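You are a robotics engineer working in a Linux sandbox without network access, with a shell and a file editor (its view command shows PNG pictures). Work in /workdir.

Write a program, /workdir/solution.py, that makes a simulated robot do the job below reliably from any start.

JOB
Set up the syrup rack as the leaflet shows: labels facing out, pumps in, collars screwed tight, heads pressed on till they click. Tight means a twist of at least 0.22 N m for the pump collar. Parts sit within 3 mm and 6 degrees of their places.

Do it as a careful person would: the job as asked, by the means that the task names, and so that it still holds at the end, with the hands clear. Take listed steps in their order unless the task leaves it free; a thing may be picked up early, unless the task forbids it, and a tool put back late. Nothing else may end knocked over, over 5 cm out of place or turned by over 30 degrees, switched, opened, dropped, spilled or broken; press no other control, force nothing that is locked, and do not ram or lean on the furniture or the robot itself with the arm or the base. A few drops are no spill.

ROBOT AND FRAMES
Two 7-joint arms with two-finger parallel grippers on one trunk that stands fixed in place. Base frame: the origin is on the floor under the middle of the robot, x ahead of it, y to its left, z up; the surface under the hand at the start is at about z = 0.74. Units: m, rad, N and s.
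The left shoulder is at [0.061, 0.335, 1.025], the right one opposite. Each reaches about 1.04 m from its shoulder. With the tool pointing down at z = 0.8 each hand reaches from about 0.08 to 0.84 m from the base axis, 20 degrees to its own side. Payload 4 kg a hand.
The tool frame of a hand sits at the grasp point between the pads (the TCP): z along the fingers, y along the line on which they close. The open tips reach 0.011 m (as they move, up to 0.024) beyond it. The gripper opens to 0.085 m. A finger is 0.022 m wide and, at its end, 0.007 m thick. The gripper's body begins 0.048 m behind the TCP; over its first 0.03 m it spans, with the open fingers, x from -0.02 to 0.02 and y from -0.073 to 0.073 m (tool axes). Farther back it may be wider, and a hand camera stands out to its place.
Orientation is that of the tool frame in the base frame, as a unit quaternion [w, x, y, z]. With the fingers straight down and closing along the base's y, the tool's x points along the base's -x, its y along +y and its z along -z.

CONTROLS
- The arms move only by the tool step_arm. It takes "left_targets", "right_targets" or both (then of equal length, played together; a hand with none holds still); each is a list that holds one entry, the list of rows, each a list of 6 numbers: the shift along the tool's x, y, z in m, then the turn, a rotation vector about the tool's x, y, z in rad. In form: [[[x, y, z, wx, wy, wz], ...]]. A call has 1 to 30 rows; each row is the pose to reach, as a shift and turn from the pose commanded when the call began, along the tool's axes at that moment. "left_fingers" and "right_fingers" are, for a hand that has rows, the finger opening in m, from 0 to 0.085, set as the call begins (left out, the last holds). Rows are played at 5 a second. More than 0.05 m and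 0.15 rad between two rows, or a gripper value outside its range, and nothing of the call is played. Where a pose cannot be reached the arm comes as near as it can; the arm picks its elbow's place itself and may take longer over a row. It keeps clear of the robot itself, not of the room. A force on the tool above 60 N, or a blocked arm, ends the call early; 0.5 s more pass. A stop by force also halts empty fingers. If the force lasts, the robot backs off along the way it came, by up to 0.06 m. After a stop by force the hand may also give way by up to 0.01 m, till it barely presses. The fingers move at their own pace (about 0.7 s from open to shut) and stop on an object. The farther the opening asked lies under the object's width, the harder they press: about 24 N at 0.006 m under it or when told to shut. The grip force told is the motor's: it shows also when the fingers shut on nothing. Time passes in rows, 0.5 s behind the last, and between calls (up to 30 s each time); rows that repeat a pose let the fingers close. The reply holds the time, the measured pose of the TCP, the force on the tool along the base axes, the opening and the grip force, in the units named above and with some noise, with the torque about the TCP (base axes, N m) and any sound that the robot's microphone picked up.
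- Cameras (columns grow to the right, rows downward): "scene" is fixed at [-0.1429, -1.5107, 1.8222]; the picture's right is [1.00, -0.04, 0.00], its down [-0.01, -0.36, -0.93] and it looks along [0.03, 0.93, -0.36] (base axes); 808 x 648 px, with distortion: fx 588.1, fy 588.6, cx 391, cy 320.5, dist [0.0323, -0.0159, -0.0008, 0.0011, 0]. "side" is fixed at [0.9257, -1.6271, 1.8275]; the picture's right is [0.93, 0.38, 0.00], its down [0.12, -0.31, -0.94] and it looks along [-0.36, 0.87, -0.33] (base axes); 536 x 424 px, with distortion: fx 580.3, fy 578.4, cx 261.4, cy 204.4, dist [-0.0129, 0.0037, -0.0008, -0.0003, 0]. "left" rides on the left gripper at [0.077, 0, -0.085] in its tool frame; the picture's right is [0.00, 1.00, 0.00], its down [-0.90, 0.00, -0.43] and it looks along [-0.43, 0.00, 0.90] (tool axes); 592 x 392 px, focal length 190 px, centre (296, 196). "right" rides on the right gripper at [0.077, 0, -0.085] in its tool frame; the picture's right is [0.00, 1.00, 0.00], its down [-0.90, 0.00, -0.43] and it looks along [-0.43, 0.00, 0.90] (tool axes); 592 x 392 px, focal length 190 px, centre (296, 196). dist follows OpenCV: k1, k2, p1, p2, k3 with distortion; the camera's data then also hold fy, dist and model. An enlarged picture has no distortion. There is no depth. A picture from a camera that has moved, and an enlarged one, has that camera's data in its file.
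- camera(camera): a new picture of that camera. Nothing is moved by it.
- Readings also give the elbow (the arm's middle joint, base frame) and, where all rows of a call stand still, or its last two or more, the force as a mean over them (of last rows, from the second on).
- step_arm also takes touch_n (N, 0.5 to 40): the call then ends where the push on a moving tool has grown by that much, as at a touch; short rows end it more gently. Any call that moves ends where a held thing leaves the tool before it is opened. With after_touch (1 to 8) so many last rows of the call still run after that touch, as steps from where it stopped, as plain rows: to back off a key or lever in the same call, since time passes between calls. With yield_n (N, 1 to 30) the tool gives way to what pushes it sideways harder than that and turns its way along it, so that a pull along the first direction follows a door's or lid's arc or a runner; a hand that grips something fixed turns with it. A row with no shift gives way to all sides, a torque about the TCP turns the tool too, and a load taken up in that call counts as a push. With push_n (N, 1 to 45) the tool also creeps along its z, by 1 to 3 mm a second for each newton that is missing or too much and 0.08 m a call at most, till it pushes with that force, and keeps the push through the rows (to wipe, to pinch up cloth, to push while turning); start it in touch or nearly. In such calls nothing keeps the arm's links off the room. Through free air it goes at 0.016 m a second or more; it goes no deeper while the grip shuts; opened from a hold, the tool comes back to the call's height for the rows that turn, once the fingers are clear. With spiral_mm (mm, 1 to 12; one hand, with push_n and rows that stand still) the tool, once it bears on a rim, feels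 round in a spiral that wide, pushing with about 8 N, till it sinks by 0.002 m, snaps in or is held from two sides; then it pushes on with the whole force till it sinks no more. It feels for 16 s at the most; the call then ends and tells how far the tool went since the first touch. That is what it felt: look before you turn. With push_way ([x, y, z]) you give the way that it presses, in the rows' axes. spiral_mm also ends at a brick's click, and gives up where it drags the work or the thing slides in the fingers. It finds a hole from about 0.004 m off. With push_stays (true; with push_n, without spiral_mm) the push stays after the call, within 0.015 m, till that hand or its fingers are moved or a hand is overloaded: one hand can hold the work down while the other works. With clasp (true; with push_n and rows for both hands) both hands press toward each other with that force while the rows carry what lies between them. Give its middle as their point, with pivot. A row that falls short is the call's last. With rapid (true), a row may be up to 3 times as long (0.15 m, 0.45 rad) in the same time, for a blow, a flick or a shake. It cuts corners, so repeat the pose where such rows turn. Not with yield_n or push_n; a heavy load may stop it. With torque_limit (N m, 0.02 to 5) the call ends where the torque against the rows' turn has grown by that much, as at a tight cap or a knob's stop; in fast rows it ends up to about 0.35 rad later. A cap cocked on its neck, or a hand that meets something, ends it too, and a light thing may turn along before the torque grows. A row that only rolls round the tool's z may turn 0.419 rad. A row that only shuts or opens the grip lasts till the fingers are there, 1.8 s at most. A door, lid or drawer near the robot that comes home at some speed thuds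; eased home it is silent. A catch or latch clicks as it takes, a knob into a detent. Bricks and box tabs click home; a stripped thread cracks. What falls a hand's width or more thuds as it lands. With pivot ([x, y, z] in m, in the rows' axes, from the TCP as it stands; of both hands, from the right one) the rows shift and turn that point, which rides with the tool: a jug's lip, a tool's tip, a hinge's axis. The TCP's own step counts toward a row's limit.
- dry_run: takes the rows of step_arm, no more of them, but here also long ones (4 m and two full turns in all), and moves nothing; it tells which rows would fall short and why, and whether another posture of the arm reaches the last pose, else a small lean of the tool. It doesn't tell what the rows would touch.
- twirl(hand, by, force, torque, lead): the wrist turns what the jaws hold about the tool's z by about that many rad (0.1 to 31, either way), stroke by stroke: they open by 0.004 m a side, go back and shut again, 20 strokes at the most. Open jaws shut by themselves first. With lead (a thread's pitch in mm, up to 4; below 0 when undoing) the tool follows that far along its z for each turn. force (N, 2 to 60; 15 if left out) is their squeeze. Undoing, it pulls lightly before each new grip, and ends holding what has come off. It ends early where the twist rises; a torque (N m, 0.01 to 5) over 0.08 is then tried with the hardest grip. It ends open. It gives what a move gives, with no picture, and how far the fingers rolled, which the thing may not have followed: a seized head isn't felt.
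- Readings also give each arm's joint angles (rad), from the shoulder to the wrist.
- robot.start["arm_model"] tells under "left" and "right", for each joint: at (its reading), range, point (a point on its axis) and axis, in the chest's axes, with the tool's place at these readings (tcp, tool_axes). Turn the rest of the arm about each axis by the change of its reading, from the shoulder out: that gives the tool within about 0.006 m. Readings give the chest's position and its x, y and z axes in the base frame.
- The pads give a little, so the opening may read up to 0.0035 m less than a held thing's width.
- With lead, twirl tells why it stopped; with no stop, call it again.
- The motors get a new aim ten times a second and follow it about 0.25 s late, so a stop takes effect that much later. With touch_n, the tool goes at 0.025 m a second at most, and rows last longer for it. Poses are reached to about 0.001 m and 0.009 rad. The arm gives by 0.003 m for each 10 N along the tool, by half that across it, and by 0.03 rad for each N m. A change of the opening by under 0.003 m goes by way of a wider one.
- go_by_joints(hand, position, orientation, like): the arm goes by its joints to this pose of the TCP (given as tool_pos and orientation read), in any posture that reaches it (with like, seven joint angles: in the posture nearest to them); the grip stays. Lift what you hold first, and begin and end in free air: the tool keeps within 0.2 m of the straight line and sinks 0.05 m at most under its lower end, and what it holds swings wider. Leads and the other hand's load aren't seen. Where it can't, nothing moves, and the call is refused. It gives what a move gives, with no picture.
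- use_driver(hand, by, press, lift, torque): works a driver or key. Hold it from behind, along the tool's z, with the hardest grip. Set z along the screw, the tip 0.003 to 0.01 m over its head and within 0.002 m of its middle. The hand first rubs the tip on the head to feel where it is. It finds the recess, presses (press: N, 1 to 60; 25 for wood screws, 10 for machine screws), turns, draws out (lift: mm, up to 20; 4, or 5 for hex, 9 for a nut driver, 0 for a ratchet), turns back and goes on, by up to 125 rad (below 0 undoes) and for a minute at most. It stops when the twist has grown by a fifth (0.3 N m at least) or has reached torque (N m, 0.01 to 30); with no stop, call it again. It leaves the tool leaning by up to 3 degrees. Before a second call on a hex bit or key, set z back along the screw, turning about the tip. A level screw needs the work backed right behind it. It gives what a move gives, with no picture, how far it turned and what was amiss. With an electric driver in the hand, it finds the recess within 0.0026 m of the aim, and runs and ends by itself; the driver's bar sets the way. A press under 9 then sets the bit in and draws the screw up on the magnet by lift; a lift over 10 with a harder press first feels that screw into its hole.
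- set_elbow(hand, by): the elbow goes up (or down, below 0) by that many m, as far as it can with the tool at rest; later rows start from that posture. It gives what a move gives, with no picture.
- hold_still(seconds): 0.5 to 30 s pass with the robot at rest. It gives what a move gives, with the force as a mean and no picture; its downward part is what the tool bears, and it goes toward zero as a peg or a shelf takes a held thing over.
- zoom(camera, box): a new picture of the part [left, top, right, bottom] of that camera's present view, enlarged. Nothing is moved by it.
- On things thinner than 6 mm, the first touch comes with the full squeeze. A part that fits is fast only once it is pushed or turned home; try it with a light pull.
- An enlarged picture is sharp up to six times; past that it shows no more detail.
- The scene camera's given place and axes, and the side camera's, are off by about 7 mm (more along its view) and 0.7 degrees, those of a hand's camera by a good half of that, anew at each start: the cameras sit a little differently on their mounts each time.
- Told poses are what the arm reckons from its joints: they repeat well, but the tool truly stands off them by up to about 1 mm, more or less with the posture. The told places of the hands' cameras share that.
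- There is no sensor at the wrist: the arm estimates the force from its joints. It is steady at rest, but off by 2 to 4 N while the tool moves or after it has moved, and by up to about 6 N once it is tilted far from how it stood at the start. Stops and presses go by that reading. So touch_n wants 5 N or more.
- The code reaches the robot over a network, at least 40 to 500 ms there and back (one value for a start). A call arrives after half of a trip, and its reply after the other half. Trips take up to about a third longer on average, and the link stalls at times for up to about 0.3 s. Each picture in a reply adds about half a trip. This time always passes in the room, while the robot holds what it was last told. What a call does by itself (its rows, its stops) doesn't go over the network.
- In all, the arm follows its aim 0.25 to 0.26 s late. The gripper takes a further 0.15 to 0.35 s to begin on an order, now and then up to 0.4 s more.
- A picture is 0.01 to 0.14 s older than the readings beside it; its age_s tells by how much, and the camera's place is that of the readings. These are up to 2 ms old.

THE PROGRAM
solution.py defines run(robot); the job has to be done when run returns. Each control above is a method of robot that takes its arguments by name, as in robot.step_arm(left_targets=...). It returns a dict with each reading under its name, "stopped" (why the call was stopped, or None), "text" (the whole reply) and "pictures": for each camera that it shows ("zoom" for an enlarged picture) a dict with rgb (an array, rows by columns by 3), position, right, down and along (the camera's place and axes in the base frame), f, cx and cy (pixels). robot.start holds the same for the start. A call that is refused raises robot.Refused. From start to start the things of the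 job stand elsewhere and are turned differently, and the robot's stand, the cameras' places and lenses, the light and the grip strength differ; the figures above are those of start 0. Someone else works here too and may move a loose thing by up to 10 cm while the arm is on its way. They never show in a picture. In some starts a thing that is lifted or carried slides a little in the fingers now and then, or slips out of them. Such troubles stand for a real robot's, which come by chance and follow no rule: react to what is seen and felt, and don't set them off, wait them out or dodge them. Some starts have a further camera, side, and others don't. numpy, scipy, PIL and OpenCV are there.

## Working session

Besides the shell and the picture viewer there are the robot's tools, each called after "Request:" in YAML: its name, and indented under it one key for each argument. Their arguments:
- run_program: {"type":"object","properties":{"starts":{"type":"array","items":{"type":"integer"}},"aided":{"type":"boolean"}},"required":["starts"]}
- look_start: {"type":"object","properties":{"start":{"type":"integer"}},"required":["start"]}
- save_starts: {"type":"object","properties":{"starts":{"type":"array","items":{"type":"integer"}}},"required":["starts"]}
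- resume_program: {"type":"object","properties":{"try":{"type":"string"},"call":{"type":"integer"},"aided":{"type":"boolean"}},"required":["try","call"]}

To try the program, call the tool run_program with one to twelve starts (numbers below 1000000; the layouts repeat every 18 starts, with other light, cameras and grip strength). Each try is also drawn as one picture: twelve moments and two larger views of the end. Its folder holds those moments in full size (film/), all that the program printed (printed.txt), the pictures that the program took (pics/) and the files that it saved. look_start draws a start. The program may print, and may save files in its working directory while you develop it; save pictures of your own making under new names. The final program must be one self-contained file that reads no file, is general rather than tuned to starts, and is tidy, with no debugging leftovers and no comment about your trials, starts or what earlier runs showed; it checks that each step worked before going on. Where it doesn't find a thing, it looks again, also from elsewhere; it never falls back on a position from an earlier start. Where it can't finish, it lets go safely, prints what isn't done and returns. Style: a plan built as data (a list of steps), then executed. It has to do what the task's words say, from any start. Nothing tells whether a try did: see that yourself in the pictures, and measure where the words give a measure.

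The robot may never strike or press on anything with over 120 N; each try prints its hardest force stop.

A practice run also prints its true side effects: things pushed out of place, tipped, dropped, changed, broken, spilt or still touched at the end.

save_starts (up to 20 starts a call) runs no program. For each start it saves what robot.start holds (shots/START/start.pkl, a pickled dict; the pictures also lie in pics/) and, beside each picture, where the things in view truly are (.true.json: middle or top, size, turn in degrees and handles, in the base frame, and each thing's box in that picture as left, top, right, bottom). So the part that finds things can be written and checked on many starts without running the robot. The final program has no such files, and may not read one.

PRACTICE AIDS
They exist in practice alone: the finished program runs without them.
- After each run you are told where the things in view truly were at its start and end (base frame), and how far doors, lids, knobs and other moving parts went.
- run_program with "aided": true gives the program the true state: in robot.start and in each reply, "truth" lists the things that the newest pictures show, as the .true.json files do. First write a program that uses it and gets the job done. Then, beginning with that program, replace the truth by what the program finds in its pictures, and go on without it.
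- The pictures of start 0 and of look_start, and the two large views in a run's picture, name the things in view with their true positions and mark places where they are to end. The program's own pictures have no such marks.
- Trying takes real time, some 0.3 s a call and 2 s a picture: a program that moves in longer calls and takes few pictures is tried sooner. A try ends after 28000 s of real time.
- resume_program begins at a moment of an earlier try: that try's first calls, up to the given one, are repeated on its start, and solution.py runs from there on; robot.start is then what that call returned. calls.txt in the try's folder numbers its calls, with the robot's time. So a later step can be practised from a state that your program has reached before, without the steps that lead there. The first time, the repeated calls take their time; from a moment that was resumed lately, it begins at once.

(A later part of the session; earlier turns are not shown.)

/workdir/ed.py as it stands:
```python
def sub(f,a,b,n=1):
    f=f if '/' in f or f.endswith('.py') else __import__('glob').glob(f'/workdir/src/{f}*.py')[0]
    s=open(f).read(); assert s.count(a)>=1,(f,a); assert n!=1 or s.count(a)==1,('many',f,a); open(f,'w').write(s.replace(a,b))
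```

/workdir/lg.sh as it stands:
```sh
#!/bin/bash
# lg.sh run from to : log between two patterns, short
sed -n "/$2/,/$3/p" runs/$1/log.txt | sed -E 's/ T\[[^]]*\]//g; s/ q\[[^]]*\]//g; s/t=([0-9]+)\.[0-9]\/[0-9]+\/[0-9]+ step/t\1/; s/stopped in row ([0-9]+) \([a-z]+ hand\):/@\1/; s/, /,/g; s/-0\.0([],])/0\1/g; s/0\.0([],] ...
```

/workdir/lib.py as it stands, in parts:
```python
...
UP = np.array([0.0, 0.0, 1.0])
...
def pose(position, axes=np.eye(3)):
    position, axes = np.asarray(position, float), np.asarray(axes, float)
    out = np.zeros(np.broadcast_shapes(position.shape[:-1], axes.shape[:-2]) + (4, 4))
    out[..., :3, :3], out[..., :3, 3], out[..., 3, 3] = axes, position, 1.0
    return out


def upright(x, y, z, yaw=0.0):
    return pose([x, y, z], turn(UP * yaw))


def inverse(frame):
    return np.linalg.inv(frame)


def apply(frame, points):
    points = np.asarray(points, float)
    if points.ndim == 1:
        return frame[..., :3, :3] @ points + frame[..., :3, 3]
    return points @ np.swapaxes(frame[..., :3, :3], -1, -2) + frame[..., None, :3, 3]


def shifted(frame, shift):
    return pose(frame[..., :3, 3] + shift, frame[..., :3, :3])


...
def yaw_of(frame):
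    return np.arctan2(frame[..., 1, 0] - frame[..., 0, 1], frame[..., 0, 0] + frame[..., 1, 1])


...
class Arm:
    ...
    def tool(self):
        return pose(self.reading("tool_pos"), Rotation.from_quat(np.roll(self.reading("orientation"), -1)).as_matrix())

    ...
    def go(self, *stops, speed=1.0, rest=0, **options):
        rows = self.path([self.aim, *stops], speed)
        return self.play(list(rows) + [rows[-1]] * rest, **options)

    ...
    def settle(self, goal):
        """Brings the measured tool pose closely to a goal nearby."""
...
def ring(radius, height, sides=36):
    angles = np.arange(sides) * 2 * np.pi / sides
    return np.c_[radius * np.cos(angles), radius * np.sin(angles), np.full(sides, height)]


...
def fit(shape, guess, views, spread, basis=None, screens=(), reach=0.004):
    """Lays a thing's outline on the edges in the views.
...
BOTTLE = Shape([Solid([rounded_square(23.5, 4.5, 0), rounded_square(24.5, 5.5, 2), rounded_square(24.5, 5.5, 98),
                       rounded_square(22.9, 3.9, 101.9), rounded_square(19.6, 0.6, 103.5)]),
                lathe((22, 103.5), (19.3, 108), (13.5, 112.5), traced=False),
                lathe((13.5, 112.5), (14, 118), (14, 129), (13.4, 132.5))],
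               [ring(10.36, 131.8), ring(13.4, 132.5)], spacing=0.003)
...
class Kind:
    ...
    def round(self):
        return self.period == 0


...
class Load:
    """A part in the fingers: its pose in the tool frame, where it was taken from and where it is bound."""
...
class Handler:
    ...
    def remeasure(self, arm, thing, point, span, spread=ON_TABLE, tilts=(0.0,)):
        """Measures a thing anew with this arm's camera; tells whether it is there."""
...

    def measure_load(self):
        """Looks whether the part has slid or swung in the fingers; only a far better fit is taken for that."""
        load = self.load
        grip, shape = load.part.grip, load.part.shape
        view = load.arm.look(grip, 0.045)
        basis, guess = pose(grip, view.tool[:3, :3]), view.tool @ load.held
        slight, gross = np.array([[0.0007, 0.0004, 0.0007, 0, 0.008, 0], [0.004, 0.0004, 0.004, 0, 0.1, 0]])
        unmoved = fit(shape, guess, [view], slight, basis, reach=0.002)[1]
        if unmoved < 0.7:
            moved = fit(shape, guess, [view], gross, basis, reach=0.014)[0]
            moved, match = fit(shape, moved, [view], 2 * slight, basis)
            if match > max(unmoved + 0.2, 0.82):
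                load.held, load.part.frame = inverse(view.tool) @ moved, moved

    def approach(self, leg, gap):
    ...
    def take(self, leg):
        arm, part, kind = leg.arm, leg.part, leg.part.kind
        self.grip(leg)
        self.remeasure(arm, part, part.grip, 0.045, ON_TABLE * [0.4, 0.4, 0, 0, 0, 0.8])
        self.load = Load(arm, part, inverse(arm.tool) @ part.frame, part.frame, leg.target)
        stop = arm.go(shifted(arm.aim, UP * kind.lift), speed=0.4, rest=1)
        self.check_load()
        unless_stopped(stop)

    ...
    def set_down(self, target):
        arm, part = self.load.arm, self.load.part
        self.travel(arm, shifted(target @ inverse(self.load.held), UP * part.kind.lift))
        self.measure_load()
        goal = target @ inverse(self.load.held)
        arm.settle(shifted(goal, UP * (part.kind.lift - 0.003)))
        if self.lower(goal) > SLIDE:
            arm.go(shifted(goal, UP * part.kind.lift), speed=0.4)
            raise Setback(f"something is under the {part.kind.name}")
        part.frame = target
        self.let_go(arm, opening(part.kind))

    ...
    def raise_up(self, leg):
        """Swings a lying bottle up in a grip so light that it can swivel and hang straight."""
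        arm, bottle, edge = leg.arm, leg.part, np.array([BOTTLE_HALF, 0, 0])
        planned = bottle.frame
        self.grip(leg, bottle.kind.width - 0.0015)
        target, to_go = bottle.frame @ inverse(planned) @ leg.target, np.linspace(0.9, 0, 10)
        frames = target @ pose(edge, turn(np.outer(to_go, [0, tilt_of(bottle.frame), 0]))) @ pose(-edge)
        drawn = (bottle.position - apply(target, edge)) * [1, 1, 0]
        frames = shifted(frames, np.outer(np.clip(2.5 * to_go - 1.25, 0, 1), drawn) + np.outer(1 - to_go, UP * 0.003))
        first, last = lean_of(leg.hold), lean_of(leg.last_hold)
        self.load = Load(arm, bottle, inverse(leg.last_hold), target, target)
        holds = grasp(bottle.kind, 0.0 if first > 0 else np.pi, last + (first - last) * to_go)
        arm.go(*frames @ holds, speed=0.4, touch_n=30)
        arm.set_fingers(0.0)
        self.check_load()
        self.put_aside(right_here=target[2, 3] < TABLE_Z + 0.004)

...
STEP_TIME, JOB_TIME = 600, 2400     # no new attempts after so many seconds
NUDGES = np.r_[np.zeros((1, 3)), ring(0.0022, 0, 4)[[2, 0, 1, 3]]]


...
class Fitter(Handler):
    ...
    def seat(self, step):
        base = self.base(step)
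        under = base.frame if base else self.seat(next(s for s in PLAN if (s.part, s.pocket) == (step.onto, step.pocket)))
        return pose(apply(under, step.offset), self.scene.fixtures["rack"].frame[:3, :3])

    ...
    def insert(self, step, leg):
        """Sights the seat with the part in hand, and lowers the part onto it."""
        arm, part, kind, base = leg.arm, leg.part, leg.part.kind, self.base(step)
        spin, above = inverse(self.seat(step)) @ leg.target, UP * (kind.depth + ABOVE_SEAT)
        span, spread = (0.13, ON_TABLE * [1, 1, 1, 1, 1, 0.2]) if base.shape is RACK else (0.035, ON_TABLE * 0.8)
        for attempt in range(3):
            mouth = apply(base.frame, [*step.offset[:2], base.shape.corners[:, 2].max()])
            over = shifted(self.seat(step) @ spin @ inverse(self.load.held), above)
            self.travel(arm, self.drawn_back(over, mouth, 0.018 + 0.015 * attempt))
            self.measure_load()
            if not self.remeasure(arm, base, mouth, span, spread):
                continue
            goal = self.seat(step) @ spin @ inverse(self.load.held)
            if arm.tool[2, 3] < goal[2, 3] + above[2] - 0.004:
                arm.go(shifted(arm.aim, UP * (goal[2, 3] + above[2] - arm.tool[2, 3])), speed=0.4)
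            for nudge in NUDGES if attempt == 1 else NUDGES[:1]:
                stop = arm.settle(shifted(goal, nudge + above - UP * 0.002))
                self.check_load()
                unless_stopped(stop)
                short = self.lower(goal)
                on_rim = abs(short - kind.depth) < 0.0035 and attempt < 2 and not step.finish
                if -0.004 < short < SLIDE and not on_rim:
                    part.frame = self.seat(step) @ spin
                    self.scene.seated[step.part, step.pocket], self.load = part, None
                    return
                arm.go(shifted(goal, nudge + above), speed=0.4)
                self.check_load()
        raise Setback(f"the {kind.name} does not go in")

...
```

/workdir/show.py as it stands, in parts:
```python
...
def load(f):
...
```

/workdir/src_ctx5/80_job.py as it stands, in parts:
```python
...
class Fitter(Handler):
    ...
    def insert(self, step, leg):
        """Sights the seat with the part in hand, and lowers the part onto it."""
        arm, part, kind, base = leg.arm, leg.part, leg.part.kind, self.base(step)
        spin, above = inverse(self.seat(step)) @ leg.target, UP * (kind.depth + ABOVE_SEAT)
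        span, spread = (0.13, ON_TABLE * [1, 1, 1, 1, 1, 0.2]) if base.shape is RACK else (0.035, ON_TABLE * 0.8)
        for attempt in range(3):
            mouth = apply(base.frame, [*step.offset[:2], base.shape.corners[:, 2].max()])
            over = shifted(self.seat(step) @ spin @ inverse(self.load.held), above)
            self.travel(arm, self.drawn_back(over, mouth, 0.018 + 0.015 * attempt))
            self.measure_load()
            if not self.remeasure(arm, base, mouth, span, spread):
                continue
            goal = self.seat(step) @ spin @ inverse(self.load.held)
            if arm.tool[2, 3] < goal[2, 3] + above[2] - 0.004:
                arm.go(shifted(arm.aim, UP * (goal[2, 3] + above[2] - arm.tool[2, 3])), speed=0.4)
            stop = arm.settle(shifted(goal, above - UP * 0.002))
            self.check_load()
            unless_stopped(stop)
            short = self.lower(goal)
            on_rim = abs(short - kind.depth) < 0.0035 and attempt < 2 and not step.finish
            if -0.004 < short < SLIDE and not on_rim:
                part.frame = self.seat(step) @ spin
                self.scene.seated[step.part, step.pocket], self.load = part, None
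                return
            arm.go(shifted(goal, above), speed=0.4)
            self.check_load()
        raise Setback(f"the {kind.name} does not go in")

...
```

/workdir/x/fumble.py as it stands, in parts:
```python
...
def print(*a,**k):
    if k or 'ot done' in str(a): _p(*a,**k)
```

```bash
cd /workdir; cat src/60_scene.py src/20_vision.py; cat dbg.sh build.sh; cat x/only.py; ls x
```

```text
# ---------------------------------------------------------------------------- the table

FIXTURES = {"rack": (RACK, 0.6), "stand": (STAND, 0.33), "holder": (HOLDER, 0.4)}
ON_TABLE = np.array([0.003, 0.003, 0, 0, 0, 0.04])
FREE_STANDING, PART_COUNT = ("bottle", "collar", "head"), 4
WORKTOP = np.array([[-0.45, -0.6], [0.27, 0.52]])       # corners of the space around the rack that is searched


class Scene:
    """What is known about the things on the table."""

    def __init__(self):
        self.fixtures, self.zones, self.parts = {}, [], []
        self.seated = {}            # part for each kind and pocket
        self.overviews, self.ground = [], []
        self.last_seen = None       # place of the part that went missing last
        self.upset = set()          # kinds whose missing parts may lie any way up
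        self.sought = dict.fromkeys(KINDS.values(), PART_COUNT)
        self.tried = []             # tool poses with which parts were approached

    def screens(self, *without):
        return [thing for thing in [*self.fixtures.values(), *self.parts] if thing not in without]

    def obstacles(self, *without):
        return self.screens(*without) + self.zones

    def loose(self, kind, flavour=None):
        return [part for part in self.parts if part.kind is kind and part not in self.seated.values()
                and (flavour is None or part.flavour == flavour)]

    def count(self, kind):
        return sum(part.kind is kind for part in self.parts)

    def lacks(self, kind):
        return self.count(kind) < self.sought[kind]

    def missing(self):
        """Kind and flavour of each sort of part that is not all accounted for."""
        known = {(part.kind, part.flavour) for part in self.parts if part.flavour}
        return [(kind, flavour) for kind in filter(self.lacks, KINDS.values())
                for flavour in (HUES if kind.colour == "flavour" else [None]) if (kind, flavour) not in known]

    def complete(self):
        return not self.missing()

    def forget(self, part):
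        self.last_seen, self.overviews = part.position, []
        self.upset.add(part.kind)
        self.sought[part.kind] = PART_COUNT
        self.parts = [other for other in self.parts if other is not part]
        self.seated = {key: other for key, other in self.seated.items() if other is not part}

    def take_in(self, arm):
        """Adds what the arm's camera shows of the things not yet known."""
        view = arm.look()
        for part in self.astray(arm, view):
            self.forget(part)
        for name in FIXTURES:
            if name not in self.fixtures and (name == "rack" or "rack" in self.fixtures):
                self.find_fixture(arm, view, name)
        for kind in map(KINDS.get, FREE_STANDING if "rack" in self.fixtures else ()):
            if kind.shape is BOTTLE or "stand" in self.fixtures and kind not in self.upset:
                self.find_standing(arm, view, kind)
        for bottle in self.loose(KINDS["bottle"]):
            if bottle.posture == STANDING and not label_known(bottle) and in_sight(view, bottle.middle[None])[0]:
                self.read_label(arm, bottle)
        self.overviews = [view, *self.overviews[:5]]

    def traces(self):
        """Kind, flavour and place of each patch in the newest overview that may be a missing part."""
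        view, things = self.overviews[0], [thing for thing in self.obstacles() if thing.shape is not BACKDROP]
        for kind, flavour in self.missing():
            if kind in self.upset:
                points = [place_of(view, mask, things) for mask in patches(view, kind, flavour, things)]
                yield from [(kind, flavour, point) for point in points if self.on_worktop(point)][:3]

    def on_worktop(self, point):
        place = apply(inverse(self.fixtures["rack"].frame), point)[:2]
        return (place == place.clip(*WORKTOP)).all()

    def share_in_sight(self, points, eye):
        return 1 - np.any([behind(thing.shape, thing.frame, eye, points, 0.004) for thing in self.screens()], 0).mean()

    def astray(self, arm, view):
        """The free-standing parts that the view should show where they were last seen, and does not."""
        def shown(part, view):
            return fit(part.shape, part.frame, [view], ON_TABLE, screens=self.screens(part), reach=0.008)[1] > 0.45

        return [part for name in FREE_STANDING for part in self.loose(KINDS[name])
                if length(part.middle - view.eye) < 0.5
                and in_sight(view, apply(part.frame, part.shape.filling[:40]), self.screens(part)).mean() > 0.9
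                and not shown(part, view) and not shown(part, arm.look(part.middle, part.shape.radius + 0.015))]

    def find_fixture(self, arm, view, name):
        shape, least = FIXTURES[name]
        for guess in likely_places(view, shape, least, self.screens(), np.radians(np.arange(-12, 13, 3)))[:3]:
            close = arm.look(apply(guess, shape.loops[0].mean(0)), 0.8 * shape.radius)
            frame, match = fit(shape, guess, [close], ON_TABLE * 0.7, screens=self.screens(), reach=0.006)
            whole = in_sight(close, apply(frame, trace(shape.loops, 0.01)[0]), self.screens()).mean() > 0.8
            if whole and match > 0.5 + 0.3 * least and self.furnish(name, frame, close):
                self.fixtures[name] = Thing(shape, frame)
                self.ground += list(apply(frame, shape.corners))
                return

    def furnish(self, name, frame, view):
        """Adds what stands in or by a fixture; tells whether the view bears the fixture out."""
        if name == "rack":
            self.fixtures["leaflet"] = Thing(LEAFLET, frame @ LEAFLET_ON_RACK)
            self.zones.append(Thing(BACKDROP, frame))
        elif name == "stand":
            self.parts += [Thing(STEM, frame @ pose(hole), KINDS["stem"]) for hole in STAND_HOLES]
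            self.zones.append(Thing(NEIGHBOURS, frame))
        else:
            tags = [Thing(TAG, place, KINDS["tag"], flavour_of(*colours_of(view, TAG_EDGE, place, self.screens())[:2]))
                    for place in (frame @ upright(0, y, TAG_FOOT) for y in HOLDER_YS)]
            if {tag.flavour for tag in tags} != set(HUES):
                return False
            self.parts += tags
        return True

    def find_standing(self, arm, view, kind):
        for guess in likely_places(view, kind.shape, 0.45, self.screens()) if self.lacks(kind) else []:
            free = clearance(guess, np.array([[0, 0, 0.012, 0.001]]), self.obstacles()) > 0.005
            if not (self.lacks(kind) and free and recognise(view, kind, guess, self.screens())):
                continue
            close = arm.look(apply(guess, kind.shape.middle), kind.shape.radius + 0.015)
            frame, match = measure_standing(close, kind, guess[:3, 3], self.screens())
            part = recognise(close, kind, frame, self.screens())
            if part and match > 0.62:
                self.add(part)

    def add(self, part):
        if part.flavour:
            for stale in self.loose(part.kind, part.flavour):
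                self.forget(stale)
        if part.shape is BOTTLE:
            part.label_votes = np.zeros(4)
        self.parts.append(part)
        self.ground.append(part.position)

    def read_label(self, arm, bottle):
        """Looks at a bottle's sides and turns its frame so that the likeliest label side is its front."""
        view, screens = arm.look(bottle.middle, 0.085), self.screens(bottle)
        frame, match = fit(BOTTLE, bottle.frame, [view], ON_TABLE, screens=screens, reach=0.008)
        if match < 0.5:
            return False
        sides = [frame @ upright(0, 0, 0, k * np.pi / 2) for k in range(4)]
        bottle.label_votes += [{True: 1, None: 0, False: -1}[shows_label(view, side, screens)] for side in sides]
        front = bottle.label_votes.argmax()
        bottle.frame, bottle.label_votes = sides[front], np.roll(bottle.label_votes, -front)
        return True

    def label_in_front(self, arm, bottle):
        return shows_label(arm.look(bottle.middle, 0.085), bottle.frame, self.screens(bottle))

    def sides_in_doubt(self, bottle, eye):
        """How many of the sides that may bear the label an eye would see well, up to as many as are needed."""
        doubtful = np.flatnonzero(bottle.label_votes == bottle.label_votes.max())
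        count = 0.0
        for side in (bottle.frame @ upright(0, 0, 0, k * np.pi / 2) for k in doubtful):
            slant, corners = label_slant(side, eye), apply(side, LABEL[::29, ::16].reshape(-1, 3))
            if slant > 0.26 and not any(behind(thing.shape, thing.frame, eye, corners, 0.004).any()
                                        for thing in self.screens(bottle)):
                count += min(slant / 0.4, 1)
        return min(count, max(len(doubtful) - 1, 1))

    def bare_spots(self, part):
        """Places between the known things where the pictures show bare table, the roomiest first."""
        spots = TABLE_GRID[::10, ::10].reshape(-1, 3).astype(float)
        spots = spots[Delaunay(np.array(self.ground)[:, :2]).find_simplex(spots[:, :2]) >= 0]
        room = clearance(pose(spots), np.array([[0, 0, 0.004, 0.001]]), self.obstacles(part), 0.09)
        radius = length(part.shape.corners[:, :2]).max() + 0.008
        chosen = []
        for spot in spots[np.argsort(-room)[:(room > radius).sum()]]:
            if all(length(spot - other) > 0.05 for other in chosen) and (
                    length(spot - part.position) < 0.02 or any(looks_bare(view, spot, radius) for view in self.overviews)):
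                chosen.append(spot)
        return np.reshape(chosen[:24], (-1, 3))


def label_known(bottle):
    votes = bottle.label_votes
    return votes[0] >= 0 and votes[0] > votes[1:].max()


# ---------------------------------------------------------------------------- cameras

CAMERA = pose([0.0769, 0.0, -0.0844], turn([0.0, -0.4445, 0.0]) @ turn(UP * np.pi / 2))
MOUNT_SPREAD = np.array([0.003, 0.003, 0.005, 0.006, 0.006, 0.006])

# Straight edges of the open gripper's outline, for the finger at +y (tool frame, mm).
GRIPPER_EDGES = np.array([
    [-10.99, 42.69, 8.33, -10.98, 42.64, -25.21], [9.94, 50.32, 8.95, 9.67, 43.83, 9.35],
    [5.99, 42.44, 10.82, -6.01, 42.30, 10.51], [17.27, 29.42, -66.82, 17.33, 38.58, -56.05],
    [-11.68, 61.50, -42.37, -11.97, 59.75, -57.12], [12.02, 70.52, -64.05, 12.03, 73.25, -42.70],
    [7.16, 66.27, -33.09, 6.91, 61.27, -31.02], [7.35, 55.47, -22.47, 6.82, 55.77, -8.77],
    [10.21, 11.30, -48.20, 10.09, 6.90, -48.28]]).reshape(-1, 2, 3) / 1000


def mounted(mount):
    return pose(mount[:3], turn(mount[3:6]))


class View:
    """A hand camera's picture, with its place corrected for the mount and its colours for the cast."""

    def __init__(self, picture, mount, gap, gains=1.0):
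        axes = np.stack([picture["right"], picture["down"], picture["along"]], 1)
        told = pose(picture["position"], Rotation.from_matrix(axes).as_matrix())
        self.tool, self.gap = told @ inverse(CAMERA), gap
        self.frame = told @ mounted(mount)
        self.eye = self.frame[:3, 3]
        self.focal, self.centre = picture["f"], np.array([picture["cx"], picture["cy"]]) - 0.5
        self.rgb = cv2.GaussianBlur(np.float32(np.multiply(picture["rgb"], gains)), (0, 0), 0.7)
        self.size = np.array(self.rgb.shape[1::-1])

    @property
    def scale(self):
        """Pixels to a metre on the table."""
        return self.focal / (self.eye[2] - TABLE_Z)

    @cached_property
    def ground(self):
        return self.hit(np.indices(self.size).T, TABLE_Z)

    @cached_property
    def slopes(self):
        down, across = np.gradient(np.log(self.rgb + 25), axis=(0, 1))
        return across, down

    def project(self, points):
        local = (points - self.eye) @ self.frame[:3, :3]
        return self.centre + self.focal * local[..., :2] / np.maximum(local[..., 2:], 0.004)

    def ray(self, pixels):
        flat = (np.asarray(pixels, float) - self.centre) / self.focal
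        return np.concatenate([flat, np.ones_like(flat[..., :1])], -1) @ self.frame[:3, :3].T

    def hit(self, pixels, height):
        """Where the pixels' rays meet the level plane at that height."""
        rays = self.ray(pixels)
        return self.eye + rays * ((height - self.eye[2]) / np.minimum(rays[..., 2:], -1e-3))

    def shows(self, pixels, margin=1):
        return ((pixels >= margin) & (pixels <= self.size - 1 - margin)).all(-1)


def sample(image, pixels, how=cv2.INTER_LINEAR):
    grid = np.asarray(pixels, np.float32)
    if grid.ndim == 2:
        return sample(image, grid[None], how)[0]
    return cv2.remap(image, grid, None, how, borderMode=cv2.BORDER_REPLICATE)


def peaks(strength, offsets, weight=1.0):
    """Offset and height of the best peak in each row of edge strengths."""
    before, here, after = strength[:, :-2], strength[:, 1:-1], strength[:, 2:]
    score = np.where((here > before) & (here >= after), (strength * weight)[:, 1:-1], 0)
    row, at = np.arange(len(strength)), score.argmax(1)
    a, b, c = before[row, at], here[row, at], after[row, at]
    fine = np.clip(0.5 * (a - c) / np.minimum(a - 2 * b + c, -1e-9), -1, 1)
    return offsets[at + 1] + fine * (offsets[1] - offsets[0]), np.where(score[row, at] > 0, b, 0)


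def best_shift(strength, offsets, jacobian, spread, count=500):
    """The change of parameters that lays the most outline points on edges, by shrinking random search."""
    random = np.random.default_rng(0)
    mean, scatter = np.zeros(len(spread)), np.diag(np.square(spread))
    step = offsets[1] - offsets[0]
    for blur in np.geomspace(max(len(offsets) / 16, 1), 0.8, 6):
        soft = np.pad(cv2.GaussianBlur(strength, (0, 1), blur), ((0, 0), (1, 1)))
        tries = random.multivariate_normal(mean, scatter, count)
        at = np.clip(np.round((tries @ jacobian.T - offsets[0]) / step).astype(int) + 1, 0, len(offsets) + 1)
        good = tries[np.argsort(-soft[np.arange(len(soft)), at].sum(1))[:count // 12]]
        mean, scatter = good.mean(0), 1.3 * np.atleast_2d(np.cov(good.T))
    return mean


def robust_step(jacobian, misses, weights, offset, spread, scale):
    """Gauss-Newton step that shrugs off outliers and holds the parameters near their first guess."""
    step, prior = np.zeros(len(spread)), 1 / np.square(spread)
    for widen in (3, 2, 1, 1):
        share = weights / (1 + ((misses - jacobian @ step) / (scale * widen)) ** 2) ** 2 / scale ** 2
        step = np.linalg.solve((jacobian.T * share) @ jacobian + np.diag(prior),
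                               (jacobian.T * share) @ misses - prior * offset)
    return step


def calibrate_mount(pictures):
    """How the hand camera sits on its mount, from the open gripper's outline; also the share of edges found."""
    counts = np.maximum(4, (length(GRIPPER_EDGES[:, 1] - GRIPPER_EDGES[:, 0]) * 1000).astype(int).clip(0, 20))
    points = np.concatenate([np.linspace(a, b, n) for (a, b), n in zip(GRIPPER_EDGES, counts)])
    ahead = points + np.repeat(GRIPPER_EDGES[:, 1] - GRIPPER_EDGES[:, 0], counts, 0) * 0.01
    mirror = np.array([1, -1, 1])
    points, ahead = np.r_[points, ahead * mirror], np.r_[ahead, points * mirror]
    views = [View(picture, np.zeros(6), OPEN) for picture in pictures]

    def pixels(mount, where):
        local = apply(inverse(CAMERA @ mounted(mount)), where)
        return np.concatenate([view.centre + view.focal * local[:, :2] / local[:, 2:] for view in views])

    mount = np.zeros(6)
    for reach, share in ((26, 1.0), (8, 0.4), (3, 0), (2, 0), (2, 0)):
        at = pixels(mount, points)
        normals = unit(pixels(mount, ahead) - at) @ np.array([[0, 1], [-1, 0]])
        jacobian = np.stack([((pixels(mount + 1e-5 * e, points) - at) * normals).sum(1) / 1e-5 for e in np.eye(6)], 1)
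        offsets = np.arange(-reach, reach + 0.1, 0.5)
        lines = np.split(at[:, None] + normals[:, None] * offsets[:, None], len(views))
        grey = np.concatenate([sample(v.rgb.mean(-1), line, cv2.INTER_CUBIC) for v, line in zip(views, lines)])
        inside = np.concatenate([v.shows(line) for v, line in zip(views, lines)])
        if share:
            rise = np.gradient(np.log(grey.clip(0) + 10), axis=1).clip(0) * inside
            mount += best_shift(rise / (rise + 0.1), offsets, jacobian, MOUNT_SPREAD * share, 700)
        else:
            misses, height = peaks(np.gradient(grey, axis=1), offsets)
            found = (height > 3) & inside.all(1)
            with_bias = np.c_[jacobian, np.ones(len(misses))]
            step = robust_step(with_bias, misses, 0.3 * found, np.r_[mount, 0], np.r_[MOUNT_SPREAD, 0.3], 0.35)
            mount += step[:6]
    return mount, np.mean(found & (abs(misses - with_bias @ step) < 0.6))

#!/bin/bash
# dbg.sh STOP [resume state file] [extra files]
cd /workdir; echo "STOP=${1:-99}; RESUME=$([ -n "$2" ] && echo "'/workdir/$2'" || echo None)" > x/cfg.py
shift; shift; ./build.sh x/cfg.py x/dbg.py x/state.py x/spyrun.py "$@"
#!/bin/bash
cd /workdir; cat src/*.py "$@" > solution.py; cat src/*.py > lib.py
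python3 lint.py solution.py
CAP=35; PLAN[:]=[s for s in PLAN if s.part in('bottle','tag')]
cfg.py
dbg.py
drops.py
e1.py
e2.py
e3.py
e4.py
e5.py
e6.py
fumble.py
only.py
slipdata.py
spyrun.py
state.py
```

```bash
cd /workdir; cat x/dbg.py x/state.py x/spyrun.py; cat ed.py ry.py; sed -n '/^def fit/,/^def /p' src/30_shapes.py
```

```text
import pickle,time
np.set_printoptions(precision=4,suppress=True,linewidth=160)
CAP=85
class Spy:
    """logs every call and saves every picture"""
    def __init__(s,robot): s.r=robot; s.start=robot.start; s.Refused=robot.Refused; s.n=0; s.rig=None; s.truth=robot.start.get('truth'); s.f=open('log.txt','w'); s.t0=time.time()
    def note(s,*a): print('   ',*a,file=s.f,flush=True)
    def __getattr__(s,name):
        def call(**k):
            if time.time()-s.t0>CAP*60: s.note('CAPPED'); print('Not done: capped'); raise KeyboardInterrupt
            r=getattr(s.r,name)(**k); s.n+=1
            if r.get('truth'): s.truth=r['truth']
            if name in('camera','zoom'):
                p=list(r['pictures'].values())[0]; a=[a for a in s.rig.arms if a.name==k['camera']] if s.rig else None
                if a: pickle.dump((p,a[0].mount,a[0].gap,r.get('truth'),a[0].gains),open('p%03d.pkl'%s.n,'wb'))
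                print(s.n,name,k['camera'],round(p['f']/189.6,1),file=s.f,flush=True)
            elif 'clock' in r:
                hs=[h for h in('left','right') if h+'_targets' in k or k.get('hand')==h] or ['left','right']
                o={a:(len(b[0]) if 'targets' in a else np.round(b,4).tolist() if not isinstance(b,(str,bool)) else b) for a,b in k.items()}
                ex=[l for l in r['text'].split('\n') if not l.startswith(('left_','right_','chest','clock')) and 'joints allow' not in l]
                print(s.n,'t=%.1f/%d/%d'%(r['clock'],time.time()-s.t0,time.process_time()),name[:4],' '.join(f'{a.replace("left_","L").replace("right_","R").replace("targets","")}={b}' for a,b in o.items()),'|',*[f"{r[h+'_tool_pos']} F{r[h+'_ft_force']} T{r[h+'_torque']} g{r[h+'_finger_gap']}/{r[h+'_grasp_force']} q{np.round(r[h+'_joint angles'],1).tolist()}".replace(', ',',') for h in hs],*[e.replace('the force on the tool changed by as much as was asked; the commanded pose now lies on the row\'s line, as far along as the tool got','TOUCH') for e in ex],file=s.f,flush=True)
            return r
        return call
def T(x,y,z,az,t): return pose([x,y,z],leaning(np.radians(az),np.radians(t)))
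def d6(a,b): return np.r_[(a-b)[:3,3]*1e3,np.degrees(turn_of(a[:3,:3]@b[:3,:3].T))].round(2)
import pickle,io,copy
def _table():
    t={k:v for k,v in globals().items() if isinstance(v,(Shape,type))}; t.update({'K_'+k:v for k,v in KINDS.items()}); return t
def dump_state(f,path,calls=0):
    names={id(v):k for k,v in _table().items()}
    class P(pickle.Pickler):
        def persistent_id(s,o): return names.get(id(o))
    sc=copy.copy(f.scene); sc.overviews=[]
    for v in f.scene.overviews:
        v=copy.copy(v); v.__dict__.pop('slopes',None); v.__dict__.pop('ground',None); v.rgb=v.rgb.round().astype(np.uint8); sc.overviews.append(v)
    P(open(path,'wb')).dump(dict(scene=sc,arms=[(a.mount,a.aim,a.joints) for a in f.rig.arms],calls=calls,gains=[a.gains for a in f.rig.arms],pictures={k:f.rig.robot.start['pictures'][k] for k in('left','right')}))
def load_state(path):
    t=_table()
    class U(pickle.Unpickler):
        def persistent_load(s,k): return t[k]
    d=U(open(path,'rb')).load()
    for v in d['scene'].overviews: v.rgb=v.rgb.astype(np.float32)
    fresh=Scene(); fresh.__dict__.update(d['scene'].__dict__); d['scene']=fresh
    return d
def nm(t): return (t.flavour[:3]+'.' if t.flavour else '')+next((k.lower() for k,v in _table().items() if v is t.shape),'?')
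def at(f): return '(%.4f %.4f %.4f y%.0f t%.1f)'%(*f[:3,3],np.degrees(yaw_of(f)),np.degrees(tilt_of(f)))
def leg_text(l):
    if not l: return 'None'
    h=lambda t:np.degrees(np.arctan2(t[1,0],t[0,0]))
    return '%s %s cost %.1f lean %.0f take %.0f put %.0f %s'%(nm(l.part),l.arm.name[0],l.cost,np.degrees(lean_of(l.hold)),h(l.part.frame@l.hold),h(l.target@l.hold),'' if l.act=='seat' else 'sway %.0f '%np.degrees(np.arcsin((l.part.frame@l.hold)[2,1]))+l.act.upper()+at(l.part.frame)+at(l.target))
_run=run
def run(robot):
    spy=Spy(robot); N=spy.note; st=load_state(RESUME) if RESUME else None
    if st: spy.n=st['calls']; spy.start=dict(spy.start,pictures=st['pictures'])
    def hook(cls,name,fn):
        old=getattr(cls,name); setattr(cls,name,lambda *a,**k:fn(old,*a,**k))
    def bearings(old,f):
        spy.rig=f.rig
        if st:
            f.scene=st['scene']
            for a,(m,aim,_) in zip(f.rig.arms,st['arms']): a.mount,a.aim=m,aim
            for a,g in zip(f.rig.arms,st.get('gains',[])): a.gains=g
        else: old(f)
        N('SCENE',*[nm(t)+at(t.frame)+(str(t.label_votes) if t.label_votes is not None else '') for t in f.scene.screens()])
    def carry(old,f,step):
        i=PLAN.index(step)
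        if st and i<int(RESUME[-6:-4]) and not hasattr(f,'_going'): return True
        f._going=True
        dump_state(f,'s%02d.pkl'%i,spy.n); N('STEP',i,step,'call',spy.n)
        if i>=STOP: raise KeyboardInterrupt
        return old(f,step)
    def take(old,f,leg,*a): N('LEG',leg_text(leg)); return old(f,leg,*a)
    def setback(old,s,*a): N('SETBACK',*a); return old(s,*a)
    def logged(old,*a,**k):
        del fits[:]; r=old(*a,**k); N(old.__name__,r,*fits[-3:]); return r
    fits=[]; _fit=fit
    def fit2(shape,guess,*a,**k):
        r=_fit(shape,guess,*a,**k); fits.append('%s %.2f %s'%(nm(Thing(shape,guess)),r[1],d6(r[0],guess).round(1).tolist())); return r
    globals()['fit']=fit2
    hook(Handler,'get_bearings',bearings); hook(Fitter,'carry_out',carry); hook(Handler,'approach',take); hook(Setback,'__init__',setback)
    for c,n in((Handler,'remeasure'),(Handler,'measure_load'),(Scene,'find_fixture'),(Scene,'read_label')): hook(c,n,logged)
    def added(old,sc,p): N('ADD',nm(p)+at(p.frame)) if sc.upset else 0; return old(sc,p)
    def examine(old,f,k,fl,p): N('EXAMINE',k.name,fl,p.round(3)); return old(f,k,fl,p)
    hook(Scene,'add',added); hook(Handler,'examine',examine)
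    try: _run(spy)
    except KeyboardInterrupt: pass
def sub(f,a,b,n=1):
    f=f if '/' in f or f.endswith('.py') else __import__('glob').glob(f'/workdir/src/{f}*.py')[0]
    s=open(f).read(); assert s.count(a)>=1,(f,a); assert n!=1 or s.count(a)==1,('many',f,a); open(f,'w').write(s.replace(a,b))
from rx import *
R=[];E0=[]
for d in sorted(glob.glob('runs/020_*')+glob.glob('runs/019_*')):
    L=open(d+'/log.txt').read().split('\n')
    for i,l in enumerate(L):
        if l.startswith('    measure_load None bottle') and 'rack' in L[i+2]:
            j=next(j for j in range(i,0,-1) if 'LEG' in L[j])
            if any('measure_load' in x for x in L[j:i]): continue
            n=int(L[i-1].split()[0]); v=show.load(d+'/p%03d.pkl'%n); t=[t for t in v.truth if t['name'].endswith('bottle') and t['name'][:3]==L[j].split()[1][:3]][0]
            out=[]
            for e in(-3,0,3):
                g=upright(*(t['centre']-UP*.0663),np.radians(t['yaw']+90+e)); g=fit(BOTTLE,g,[v],np.array([.001,.001,0,0,0,0]),reach=.003)[0]
                for k in range(2):
                    g,m=fit(BOTTLE,g,[v],np.array([.0005,.0005,.0005,.006,.006,.04]),pose(apply(g,UP*.126)),reach=.004)
                out+=[np.degrees(yaw_of(g))-t['yaw']-90]
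            R.append([t['yaw']+90,*out,m])
R=np.array(R); print(len(R),np.unique(R[:,0],return_counts=True)); print(R[:,1:].mean(0),R[:,1:].std(0),abs(R[:,1:4]).max(0)); print(R[abs(R[:,0])>1].round(1)); print(R[abs(R[:,1:4]).max(1)>1.6].round(1))
def fit(shape, guess, views, spread, basis=None, screens=(), reach=0.004):
    """Lays a thing's outline on the edges in the views.

    The pose may shift along and turn about the axes of the basis by about the spread; edges are
    looked for as far as the reach. Returns the pose and the share of its outline that lies on edges.
    """
    basis = pose(guess[:3, 3]) if basis is None else basis
    spread, state = np.maximum(spread, 1e-6), np.zeros(6)
    inner, match = inverse(basis) @ guess, 0.0

    def placed(change):
        return basis @ mounted(change) @ inner

    for searching, share in ((True, 1.0), (False, 0.2), (False, 0.1)):
        frame, strengths, jacobians, grains = placed(state), [], [], []
        nudged = np.stack([placed(state + 1e-5 * e) for e in np.eye(6)])
        sizes = [length(apply(frame, shape.middle) - view.eye) / view.focal for view in views]
        span = max(reach * share, 2.5 * min(sizes))
        offsets = np.linspace(-span, span, int(np.clip(4 * span / min(sizes), 11, 91)))
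        for view, size in zip(views, sizes):
            points, normals = outline(shape, frame, view, screens)
            if len(points):
                pixels = view.project(apply(frame, points))
                strengths.append(edge_strength(view, pixels, normals, offsets / size))
                jacobians.append(((view.project(apply(nudged, points)) - pixels) * normals).sum(-1).T * size / 1e-5)
                grains.append(np.full(len(points), 0.0002 + 0.5 * size))
        if sum(map(len, grains)) < 10:
            return guess, 0.0
        strength, jacobian, grain = np.concatenate(strengths), np.concatenate(jacobians), np.concatenate(grains)
        if searching:
            state += best_shift(strength, offsets, jacobian, spread)
        else:
            misses, height = peaks(strength, offsets, np.exp(-0.5 * (offsets / span) ** 2))
            step = robust_step(jacobian, misses, height * (height > 0.2), state, spread, grain)
            state += step
            match = np.mean(np.clip(4 * height - 0.8, 0, 1) * (abs(misses - jacobian @ step) < 2 * grain))
    return placed(state), float(match)
```

```bash
cd /workdir; cp -r src src_ctx6; cat > t.py <<'EOF'
from ed import sub
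sub('70','''        self.load = Load(arm, part, inverse(arm.tool) @ part.frame, part.frame, leg.target)
''','''        aside = apply(inverse(arm.tool), part.grip)[1]
        part.frame = shifted(part.frame, arm.tool[:3, 1] * (np.clip(aside, -0.0007, 0.0007) - aside))
        self.load = Load(arm, part, inverse(arm.tool) @ part.frame, part.frame, leg.target)
''')
sub('70','''    def measure_load(self):
        """Looks whether the part has slid or swung in the fingers; only a far better fit is taken for that."""
''','''    def measure_load(self, twist_allowed=0.04):
        """Looks whether the part has slid, swung or twisted in the fingers; only a clear change is taken for that."""
''')
sub('70','''                load.held, load.part.frame = inverse(view.tool) @ moved, moved
''','''                guess = moved
        if shape is BOTTLE:
            basis, twisted = shifted(guess, guess[:3, 2] * load.part.kind.grip_height), guess
            for _ in range(2):
                twisted, match = fit(shape, twisted, [view], np.array([0.0005, 0.0005, 0.0005, 0.006, 0.006, 0.04]), basis)
            twist = yaw_of(inverse(guess) @ twisted)
            if match > 0.7 and abs(twist) > twist_allowed:
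                guess = guess @ upright(0, 0, 0, twist)
        load.held, load.part.frame = inverse(view.tool) @ guess, guess
''')
sub('80','''NUDGES = np.r_[np.zeros((1, 3)), ring(0.0022, 0, 4)[[2, 0, 1, 3]]]
''','''NUDGES = pose(np.r_[np.zeros((1, 3)), ring(0.0022, 0, 4)[[2, 0, 1, 3]]])
WIGGLES = [upright(0, 0, 0, yaw) for yaw in (0.0, 0.045, -0.045)]
''')
sub('80','''            self.measure_load()
            if not self.remeasure(arm, base''','''            self.measure_load(0.012 if attempt else 0.04)
            if not self.remeasure(arm, base''')
sub('80','''            goal = self.seat(step) @ spin @ inverse(self.load.held)
            if arm.tool[2, 3] < goal[2, 3] + above[2] - 0.004:
                arm.go(shifted(arm.aim, UP * (goal[2, 3] + above[2] - arm.tool[2, 3])), speed=0.4)
            for nudge in NUDGES if attempt == 1 else NUDGES[:1]:
                stop = arm.settle(shifted(goal, nudge + above - UP * 0.002))
''','''            for nudge in NUDGES[:1] if attempt != 1 else WIGGLES if part.shape is BOTTLE else NUDGES:
                goal = self.seat(step) @ nudge @ spin @ inverse(self.load.held)
                if arm.tool[2, 3] < goal[2, 3] + above[2] - 0.004:
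                    arm.go(shifted(arm.aim, UP * (goal[2, 3] + above[2] - arm.tool[2, 3])), speed=0.4)
                stop = arm.settle(shifted(goal, above - UP * 0.002))
''')
sub('80','''arm.go(shifted(goal, nudge + above), speed=0.4)''','''arm.go(shifted(goal, above), speed=0.4)''')
sub('70','bottle.kind.width - 0.0015','bottle.kind.width - 0.0025')
EOF
python3 t.py
./lg.sh 020_start48 "STEP 6 " "STEP 7 " 220 | tail -50; cat rt.py
```

```text
    measure_load None tag 0.88 [0,0.2,-1.0,0,-0.4,0]
    remeasure True rack 0.90 [0.3,1.2,0,0,0,0]
316 t451 L=3 | [0.6387,0.0019,0.8254] F[-0.1,0.1,-2.4] g0.044/33.5
317 t453 L=2 | [0.639,0.0018,0.825] F[1.4,0.1,-1.9] g0.044/33.9
318 t454 touch_n=8 L=4 | [0.6394,0.0018,0.8155] F[0,0.4,-0.3] g0.044/33.5 @4 TOUCH
319 t455 touch_n=8 L=3 | [0.6401,0.0018,0.8154] F[1.2,-0.5,-0.8] g0.044/33.5 @3 TOUCH
320 t456 L=1 | [0.6388,0.0024,0.8271] F[0.1,-0.4,-2.9] g0.044/33.8
321 t458 L=3 | [0.5965,0.0026,0.8274] F[1.2,-1.0,-1.6] g0.044/33.4
    measure_load None tag 0.81 [0,0.2,-1.0,0,-0.4,0]
    remeasure True rack 0.89 [0.1,0,0,0,0,0]
324 t460 L=4 | [0.6396,0.0023,0.8253] F[-0.1,-1.2,-1.3] g0.044/33.8
325 t461 touch_n=8 L=4 | [0.6404,0.0013,0.8152] F[0,-0.4,-0.8] g0.044/33.8 @4 TOUCH
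326 t462 touch_n=8 L=3 | [0.6396,0.0019,0.8154] F[-0.6,-0.3,-0.7] g0.044/33.8 @3 TOUCH
327 t463 L=1 | [0.6399,0.0026,0.8269] F[0.4,-1.2,-2.6] g0.044/33.3
328 t464 L=2 | [0.6366,0.0016,0.8255] F[0,-0.3,-2.2] g0.044/33.8
329 t465 L=2 | [0.6376,0.0019,0.8254] F[0.2,-1.0,-1.6] g0.044/33.1
330 t467 touch_n=8 L=4 | [0.6369,0.0018,0.8153] F[-0.2,-0.7,-0.8] g0.044/33.1 @4 TOUCH
331 t468 touch_n=8 L=3 | [0.6382,0.0021,0.8154] F[0.3,-0.2,-0.4] g0.044/33.8 @3 TOUCH
332 t469 L=1 | [0.6362,0.0025,0.8272] F[0.8,-0.8,-2.2] g0.044/33.5
333 t470 L=2 | [0.6419,0.0019,0.8251] F[0.9,0.4,-1.6] g0.044/33.8
334 t472 touch_n=8 L=4 | [0.6421,0.0005,0.8155] F[-1.4,-1.0,-1.1] g0.044/33.5 @4 TOUCH
335 t473 touch_n=8 L=3 | [0.6421,0.002,0.8153] F[0.3,-0.9,-1.2] g0.044/33.6 @3 TOUCH
336 t474 L=1 | [0.6409,0.0019,0.8266] F[1.0,-1.7,-3.2] g0.044/33.9
337 t475 L=2 | [0.6398,0.0042,0.8263] F[1.1,-0.4,-1.2] g0.044/33.8
338 t476 L=2 | [0.6399,0.0041,0.8253] F[-0.3,-0.5,-2.5] g0.044/34.1
339 t478 touch_n=8 L=4 | [0.64,0.0047,0.8136] F[-0.1,0.6,-2.1] g0.044/33.5 @4 TOUCH
340 t479 touch_n=8 L=3 | [0.6396,0.0047,0.8136] F[0.9,0.2,-2.0] g0.044/34.2 @3 TOUCH
341 t480 L=1 | [0.639,0.0045,0.8271] F[0.4,0.3,-2.2] g0.044/33.4
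342 t481 L=2 | [0.6394,0.0002,0.8251] F[0.2,-0.7,-2.0] g0.044/33.7
343 t482 L=2 | [0.6392,-0.0011,0.8261] F[0.6,-1.1,-2.3] g0.044/33.6
344 t483 L=2 | [0.6393,0.0001,0.8249] F[0.7,-1.7,-2.2] g0.044/33.4
345 t485 touch_n=8 L=4 | [0.6401,-0.0008,0.8152] F[0.7,-0.5,-0.5] g0.044/33.4 @4 TOUCH
346 t486 touch_n=8 L=3 | [0.6405,-0.0007,0.8151] F[0.4,-0.2,-1.1] g0.044/33.9 @3 TOUCH
347 t487 L=1 | [0.6391,0.001,0.8281] F[0.9,-0.7,-2.0] g0.044/33.6
348 t489 L=3 | [0.5815,0.0028,0.8278] F[-0.1,-0.6,-1.7] g0.044/33.5
    measure_load None tag 0.81 [0,0.2,-1.0,0,-0.4,0]
    remeasure True rack 0.93 [0.2,-0.1,0,0,0,0]
351 t491 L=5 | [0.6395,0.0014,0.8249] F[0,-1.0,-2.4] g0.044/33.7
352 t492 L=2 | [0.6396,0.0019,0.8254] F[0.7,-0.2,-2.8] g0.044/33.6
353 t493 touch_n=8 L=4 | [0.6406,0.0012,0.8152] F[-0.5,-0.9,-0.8] g0.044/33.5 @4 TOUCH
354 t495 touch_n=8 L=3 | [0.6406,0.0017,0.8153] F[-0.7,-1.2,-1.5] g0.044/33.7 @3 TOUCH
355 t496 L=1 Lfingers=0.055 | [0.6393,0.0023,0.8153] F[-0.4,-1.3,-1.9] g0.0548/0.2
356 t498 L=3 | [0.6399,0.0022,0.8704] F[0.6,-0.9,-2.9] g0.0548/0.1
357 t499 L=3 | [0.5892,0.0023,0.8704] F[0,-1.2,-1.2] g0.0548/0.0
    remeasure True tag 0.73 [0.3,1.0,0,0,0,5.9] tag 0.73 [0,0,0,0,0,0.1] tag 0.73 [0,0,0,0,0,0]
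359 t500 L=2 | [0.5505,0.0021,0.8699] F[1.6,-0.3,-1.7] g0.0548/0.1
    remeasure False tag 0.51 [2.0,1.0,0,0,0,7.3] tag 0.59 [-0.8,0.3,0,0,0,3.2] tag 0.59 [0,0,0,0,0,0.1]
361 t502 L=3 | [0.6402,0.0026,0.8699] F[0,0,-1.8] g0.0548/0.0
    remeasure True tag 0.89 [-0.5,1.1,0,0,0,-1.6] tag 0.94 [-0.2,0,0,0,0,1.6] tag 0.94 [0,0,0,0,0,0]
    STEP 7 tag of the mint syrup call 362
from rx import *
import collections
class A:
    def look(s,*a): return s.v
res=collections.Counter()
for d in sorted(glob.glob('runs/019_*')):
    L=open(d+'/log.txt').read().split('\n'); sc=None
    if not os.path.exists(d+'/s16.pkl'): continue
    for i,l in enumerate(L):
        if l.startswith('    remeasure') and l.split()[2]=='tag':
            n=int(L[i-1].split()[0]); j=next(j for j in range(i,0,-1) if 'LEG' in L[j]); leg=L[j].split()[1]
            first=not any('remeasure' in x for x in L[j:i])
            v=show.load(d+'/p%03d.pkl'%n); t=[t for t in v.truth if t['name'].endswith('tag') and t['name'][:3]==leg[:3]][0]
            if t['tilt']>20: continue
            sc=sc or load_state(d+'/s16.pkl')['scene']; sc.parts=[p for p in sc.parts if p.shape is not TAG]
            c=np.array(t['centre']); c[0]+=.005*(t['tilt']>10)
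            th=Thing(TAG,upright(*(c-UP*.019+np.random.default_rng(n).normal(size=3)*[.0012,.0012,0]),np.radians(t['yaw']+90)),KINDS['tag'],t['name'].split()[0])
            h=Handler.__new__(Handler); h.scene=sc; a=A(); a.v=v
            ok=h.remeasure(a,th,th.grip,.055,tilts=(0,-TAG_PLAY,TAG_PLAY) if first else (0.,))
            key=(first,t['tilt']>10,ok,bool(tilt_of(th.frame)>.1)); res[key]+=1
            if not ok and not key[1] or first and key[1]!=key[3]: print(d[-2:],n,key,t['name'])
print(res)
```

```bash
cd /workdir; cat > t1.py <<'EOF'
import glob,re,numpy as np,collections
R=collections.defaultdict(list)
for d in sorted(glob.glob('runs/020_*')+glob.glob('runs/019_*')):
    L=open(d+'/log.txt').read().split('\n')
    for i,l in enumerate(L):
        if l.startswith('    STEP') or i==len(L)-1:
            # go back to last fingers call
            j=next((j for j in range(i-1,0,-1) if 'fingers=' in L[j] or 'STEP' in L[j]),None)
            if j is None: continue
            rs=[x for x in L[j:i] if 'remeasure' in x]
            if not rs: continue
            kind=rs[0].split()[2]
            out=[]
            for r in rs:
                f=re.findall(r'(\d\.\d\d) \[([^\]]*)\]',r); s=sum(np.array(eval(b)) for a,b in f)
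                out.append((r.split()[1][0],float(f[-1][0]),*s[[0,1,5]].round(1)))
            R[kind].append((d[-2:],out))
for k,v in R.items():
    print(k,len(v),collections.Counter(len(o) for _,o in v))
    a=np.array([o[0][1:] for _,o in v if len(o)==1]); print('  min',a.min(0),'max',a.max(0),'mean',a.mean(0).round(2),'sd',a.std(0).round(2))
    for d,o in v:
        if len(o)>1: print('   ',d,[[x[0],*map(float,x[1:])] for x in o])
EOF
python3 t1.py
```

```text
bottle 85 Counter({1: 85})
  min [ 0.81 -1.3  -0.7  -2.4 ] max [1.  1.1 1.1 3.6] mean [0.96 0.08 0.19 0.14] sd [0.03 0.57 0.44 1.05]
stem 35 Counter({1: 35})
  min [ 0.52 -0.6  -1.6   0.  ] max [0.96 1.6  0.8  0.  ] mean [ 0.79  0.7  -0.01  0.  ] sd [0.1  0.54 0.53 0.  ]
collar 33 Counter({1: 33})
  min [ 0.83 -2.2  -1.5   0.  ] max [0.97 1.3  1.6  0.  ] mean [ 0.92 -0.81  0.04  0.  ] sd [0.03 0.85 0.82 0.  ]
head 34 Counter({1: 34})
  min [ 0.02 -2.5  -2.9  -3.9 ] max [0.98 5.1  1.   2.4 ] mean [ 0.91 -0.45 -0.08  0.09] sd [0.16 1.11 0.63 1.08]
tag 76 Counter({1: 73, 3: 3})
  min [ 0.66 -2.9  -2.2  -0.8 ] max [0.99 0.   2.1  0.6 ] mean [ 0.83 -1.08  0.15 -0.04] sd [0.1  0.49 0.71 0.24]
    36 [['F', 0.35, -1.6, -1.7, 0.0], ['F', 0.25, -0.3, -0.4, 0.4], ['T', 0.84, -0.5, -1.0, 0.1]]
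    48 [['T', 0.73, 0.3, 1.0, 6.0], ['F', 0.59, 1.2, 1.3, 10.6], ['T', 0.94, -0.7, 1.1, 0.0]]
    59 [['T', 1.0, 0.1, 0.0, -0.1], ['T', 0.93, -0.1, 0.6, -0.1], ['T', 0.94, 0.1, 0.1, 0.0]]
```

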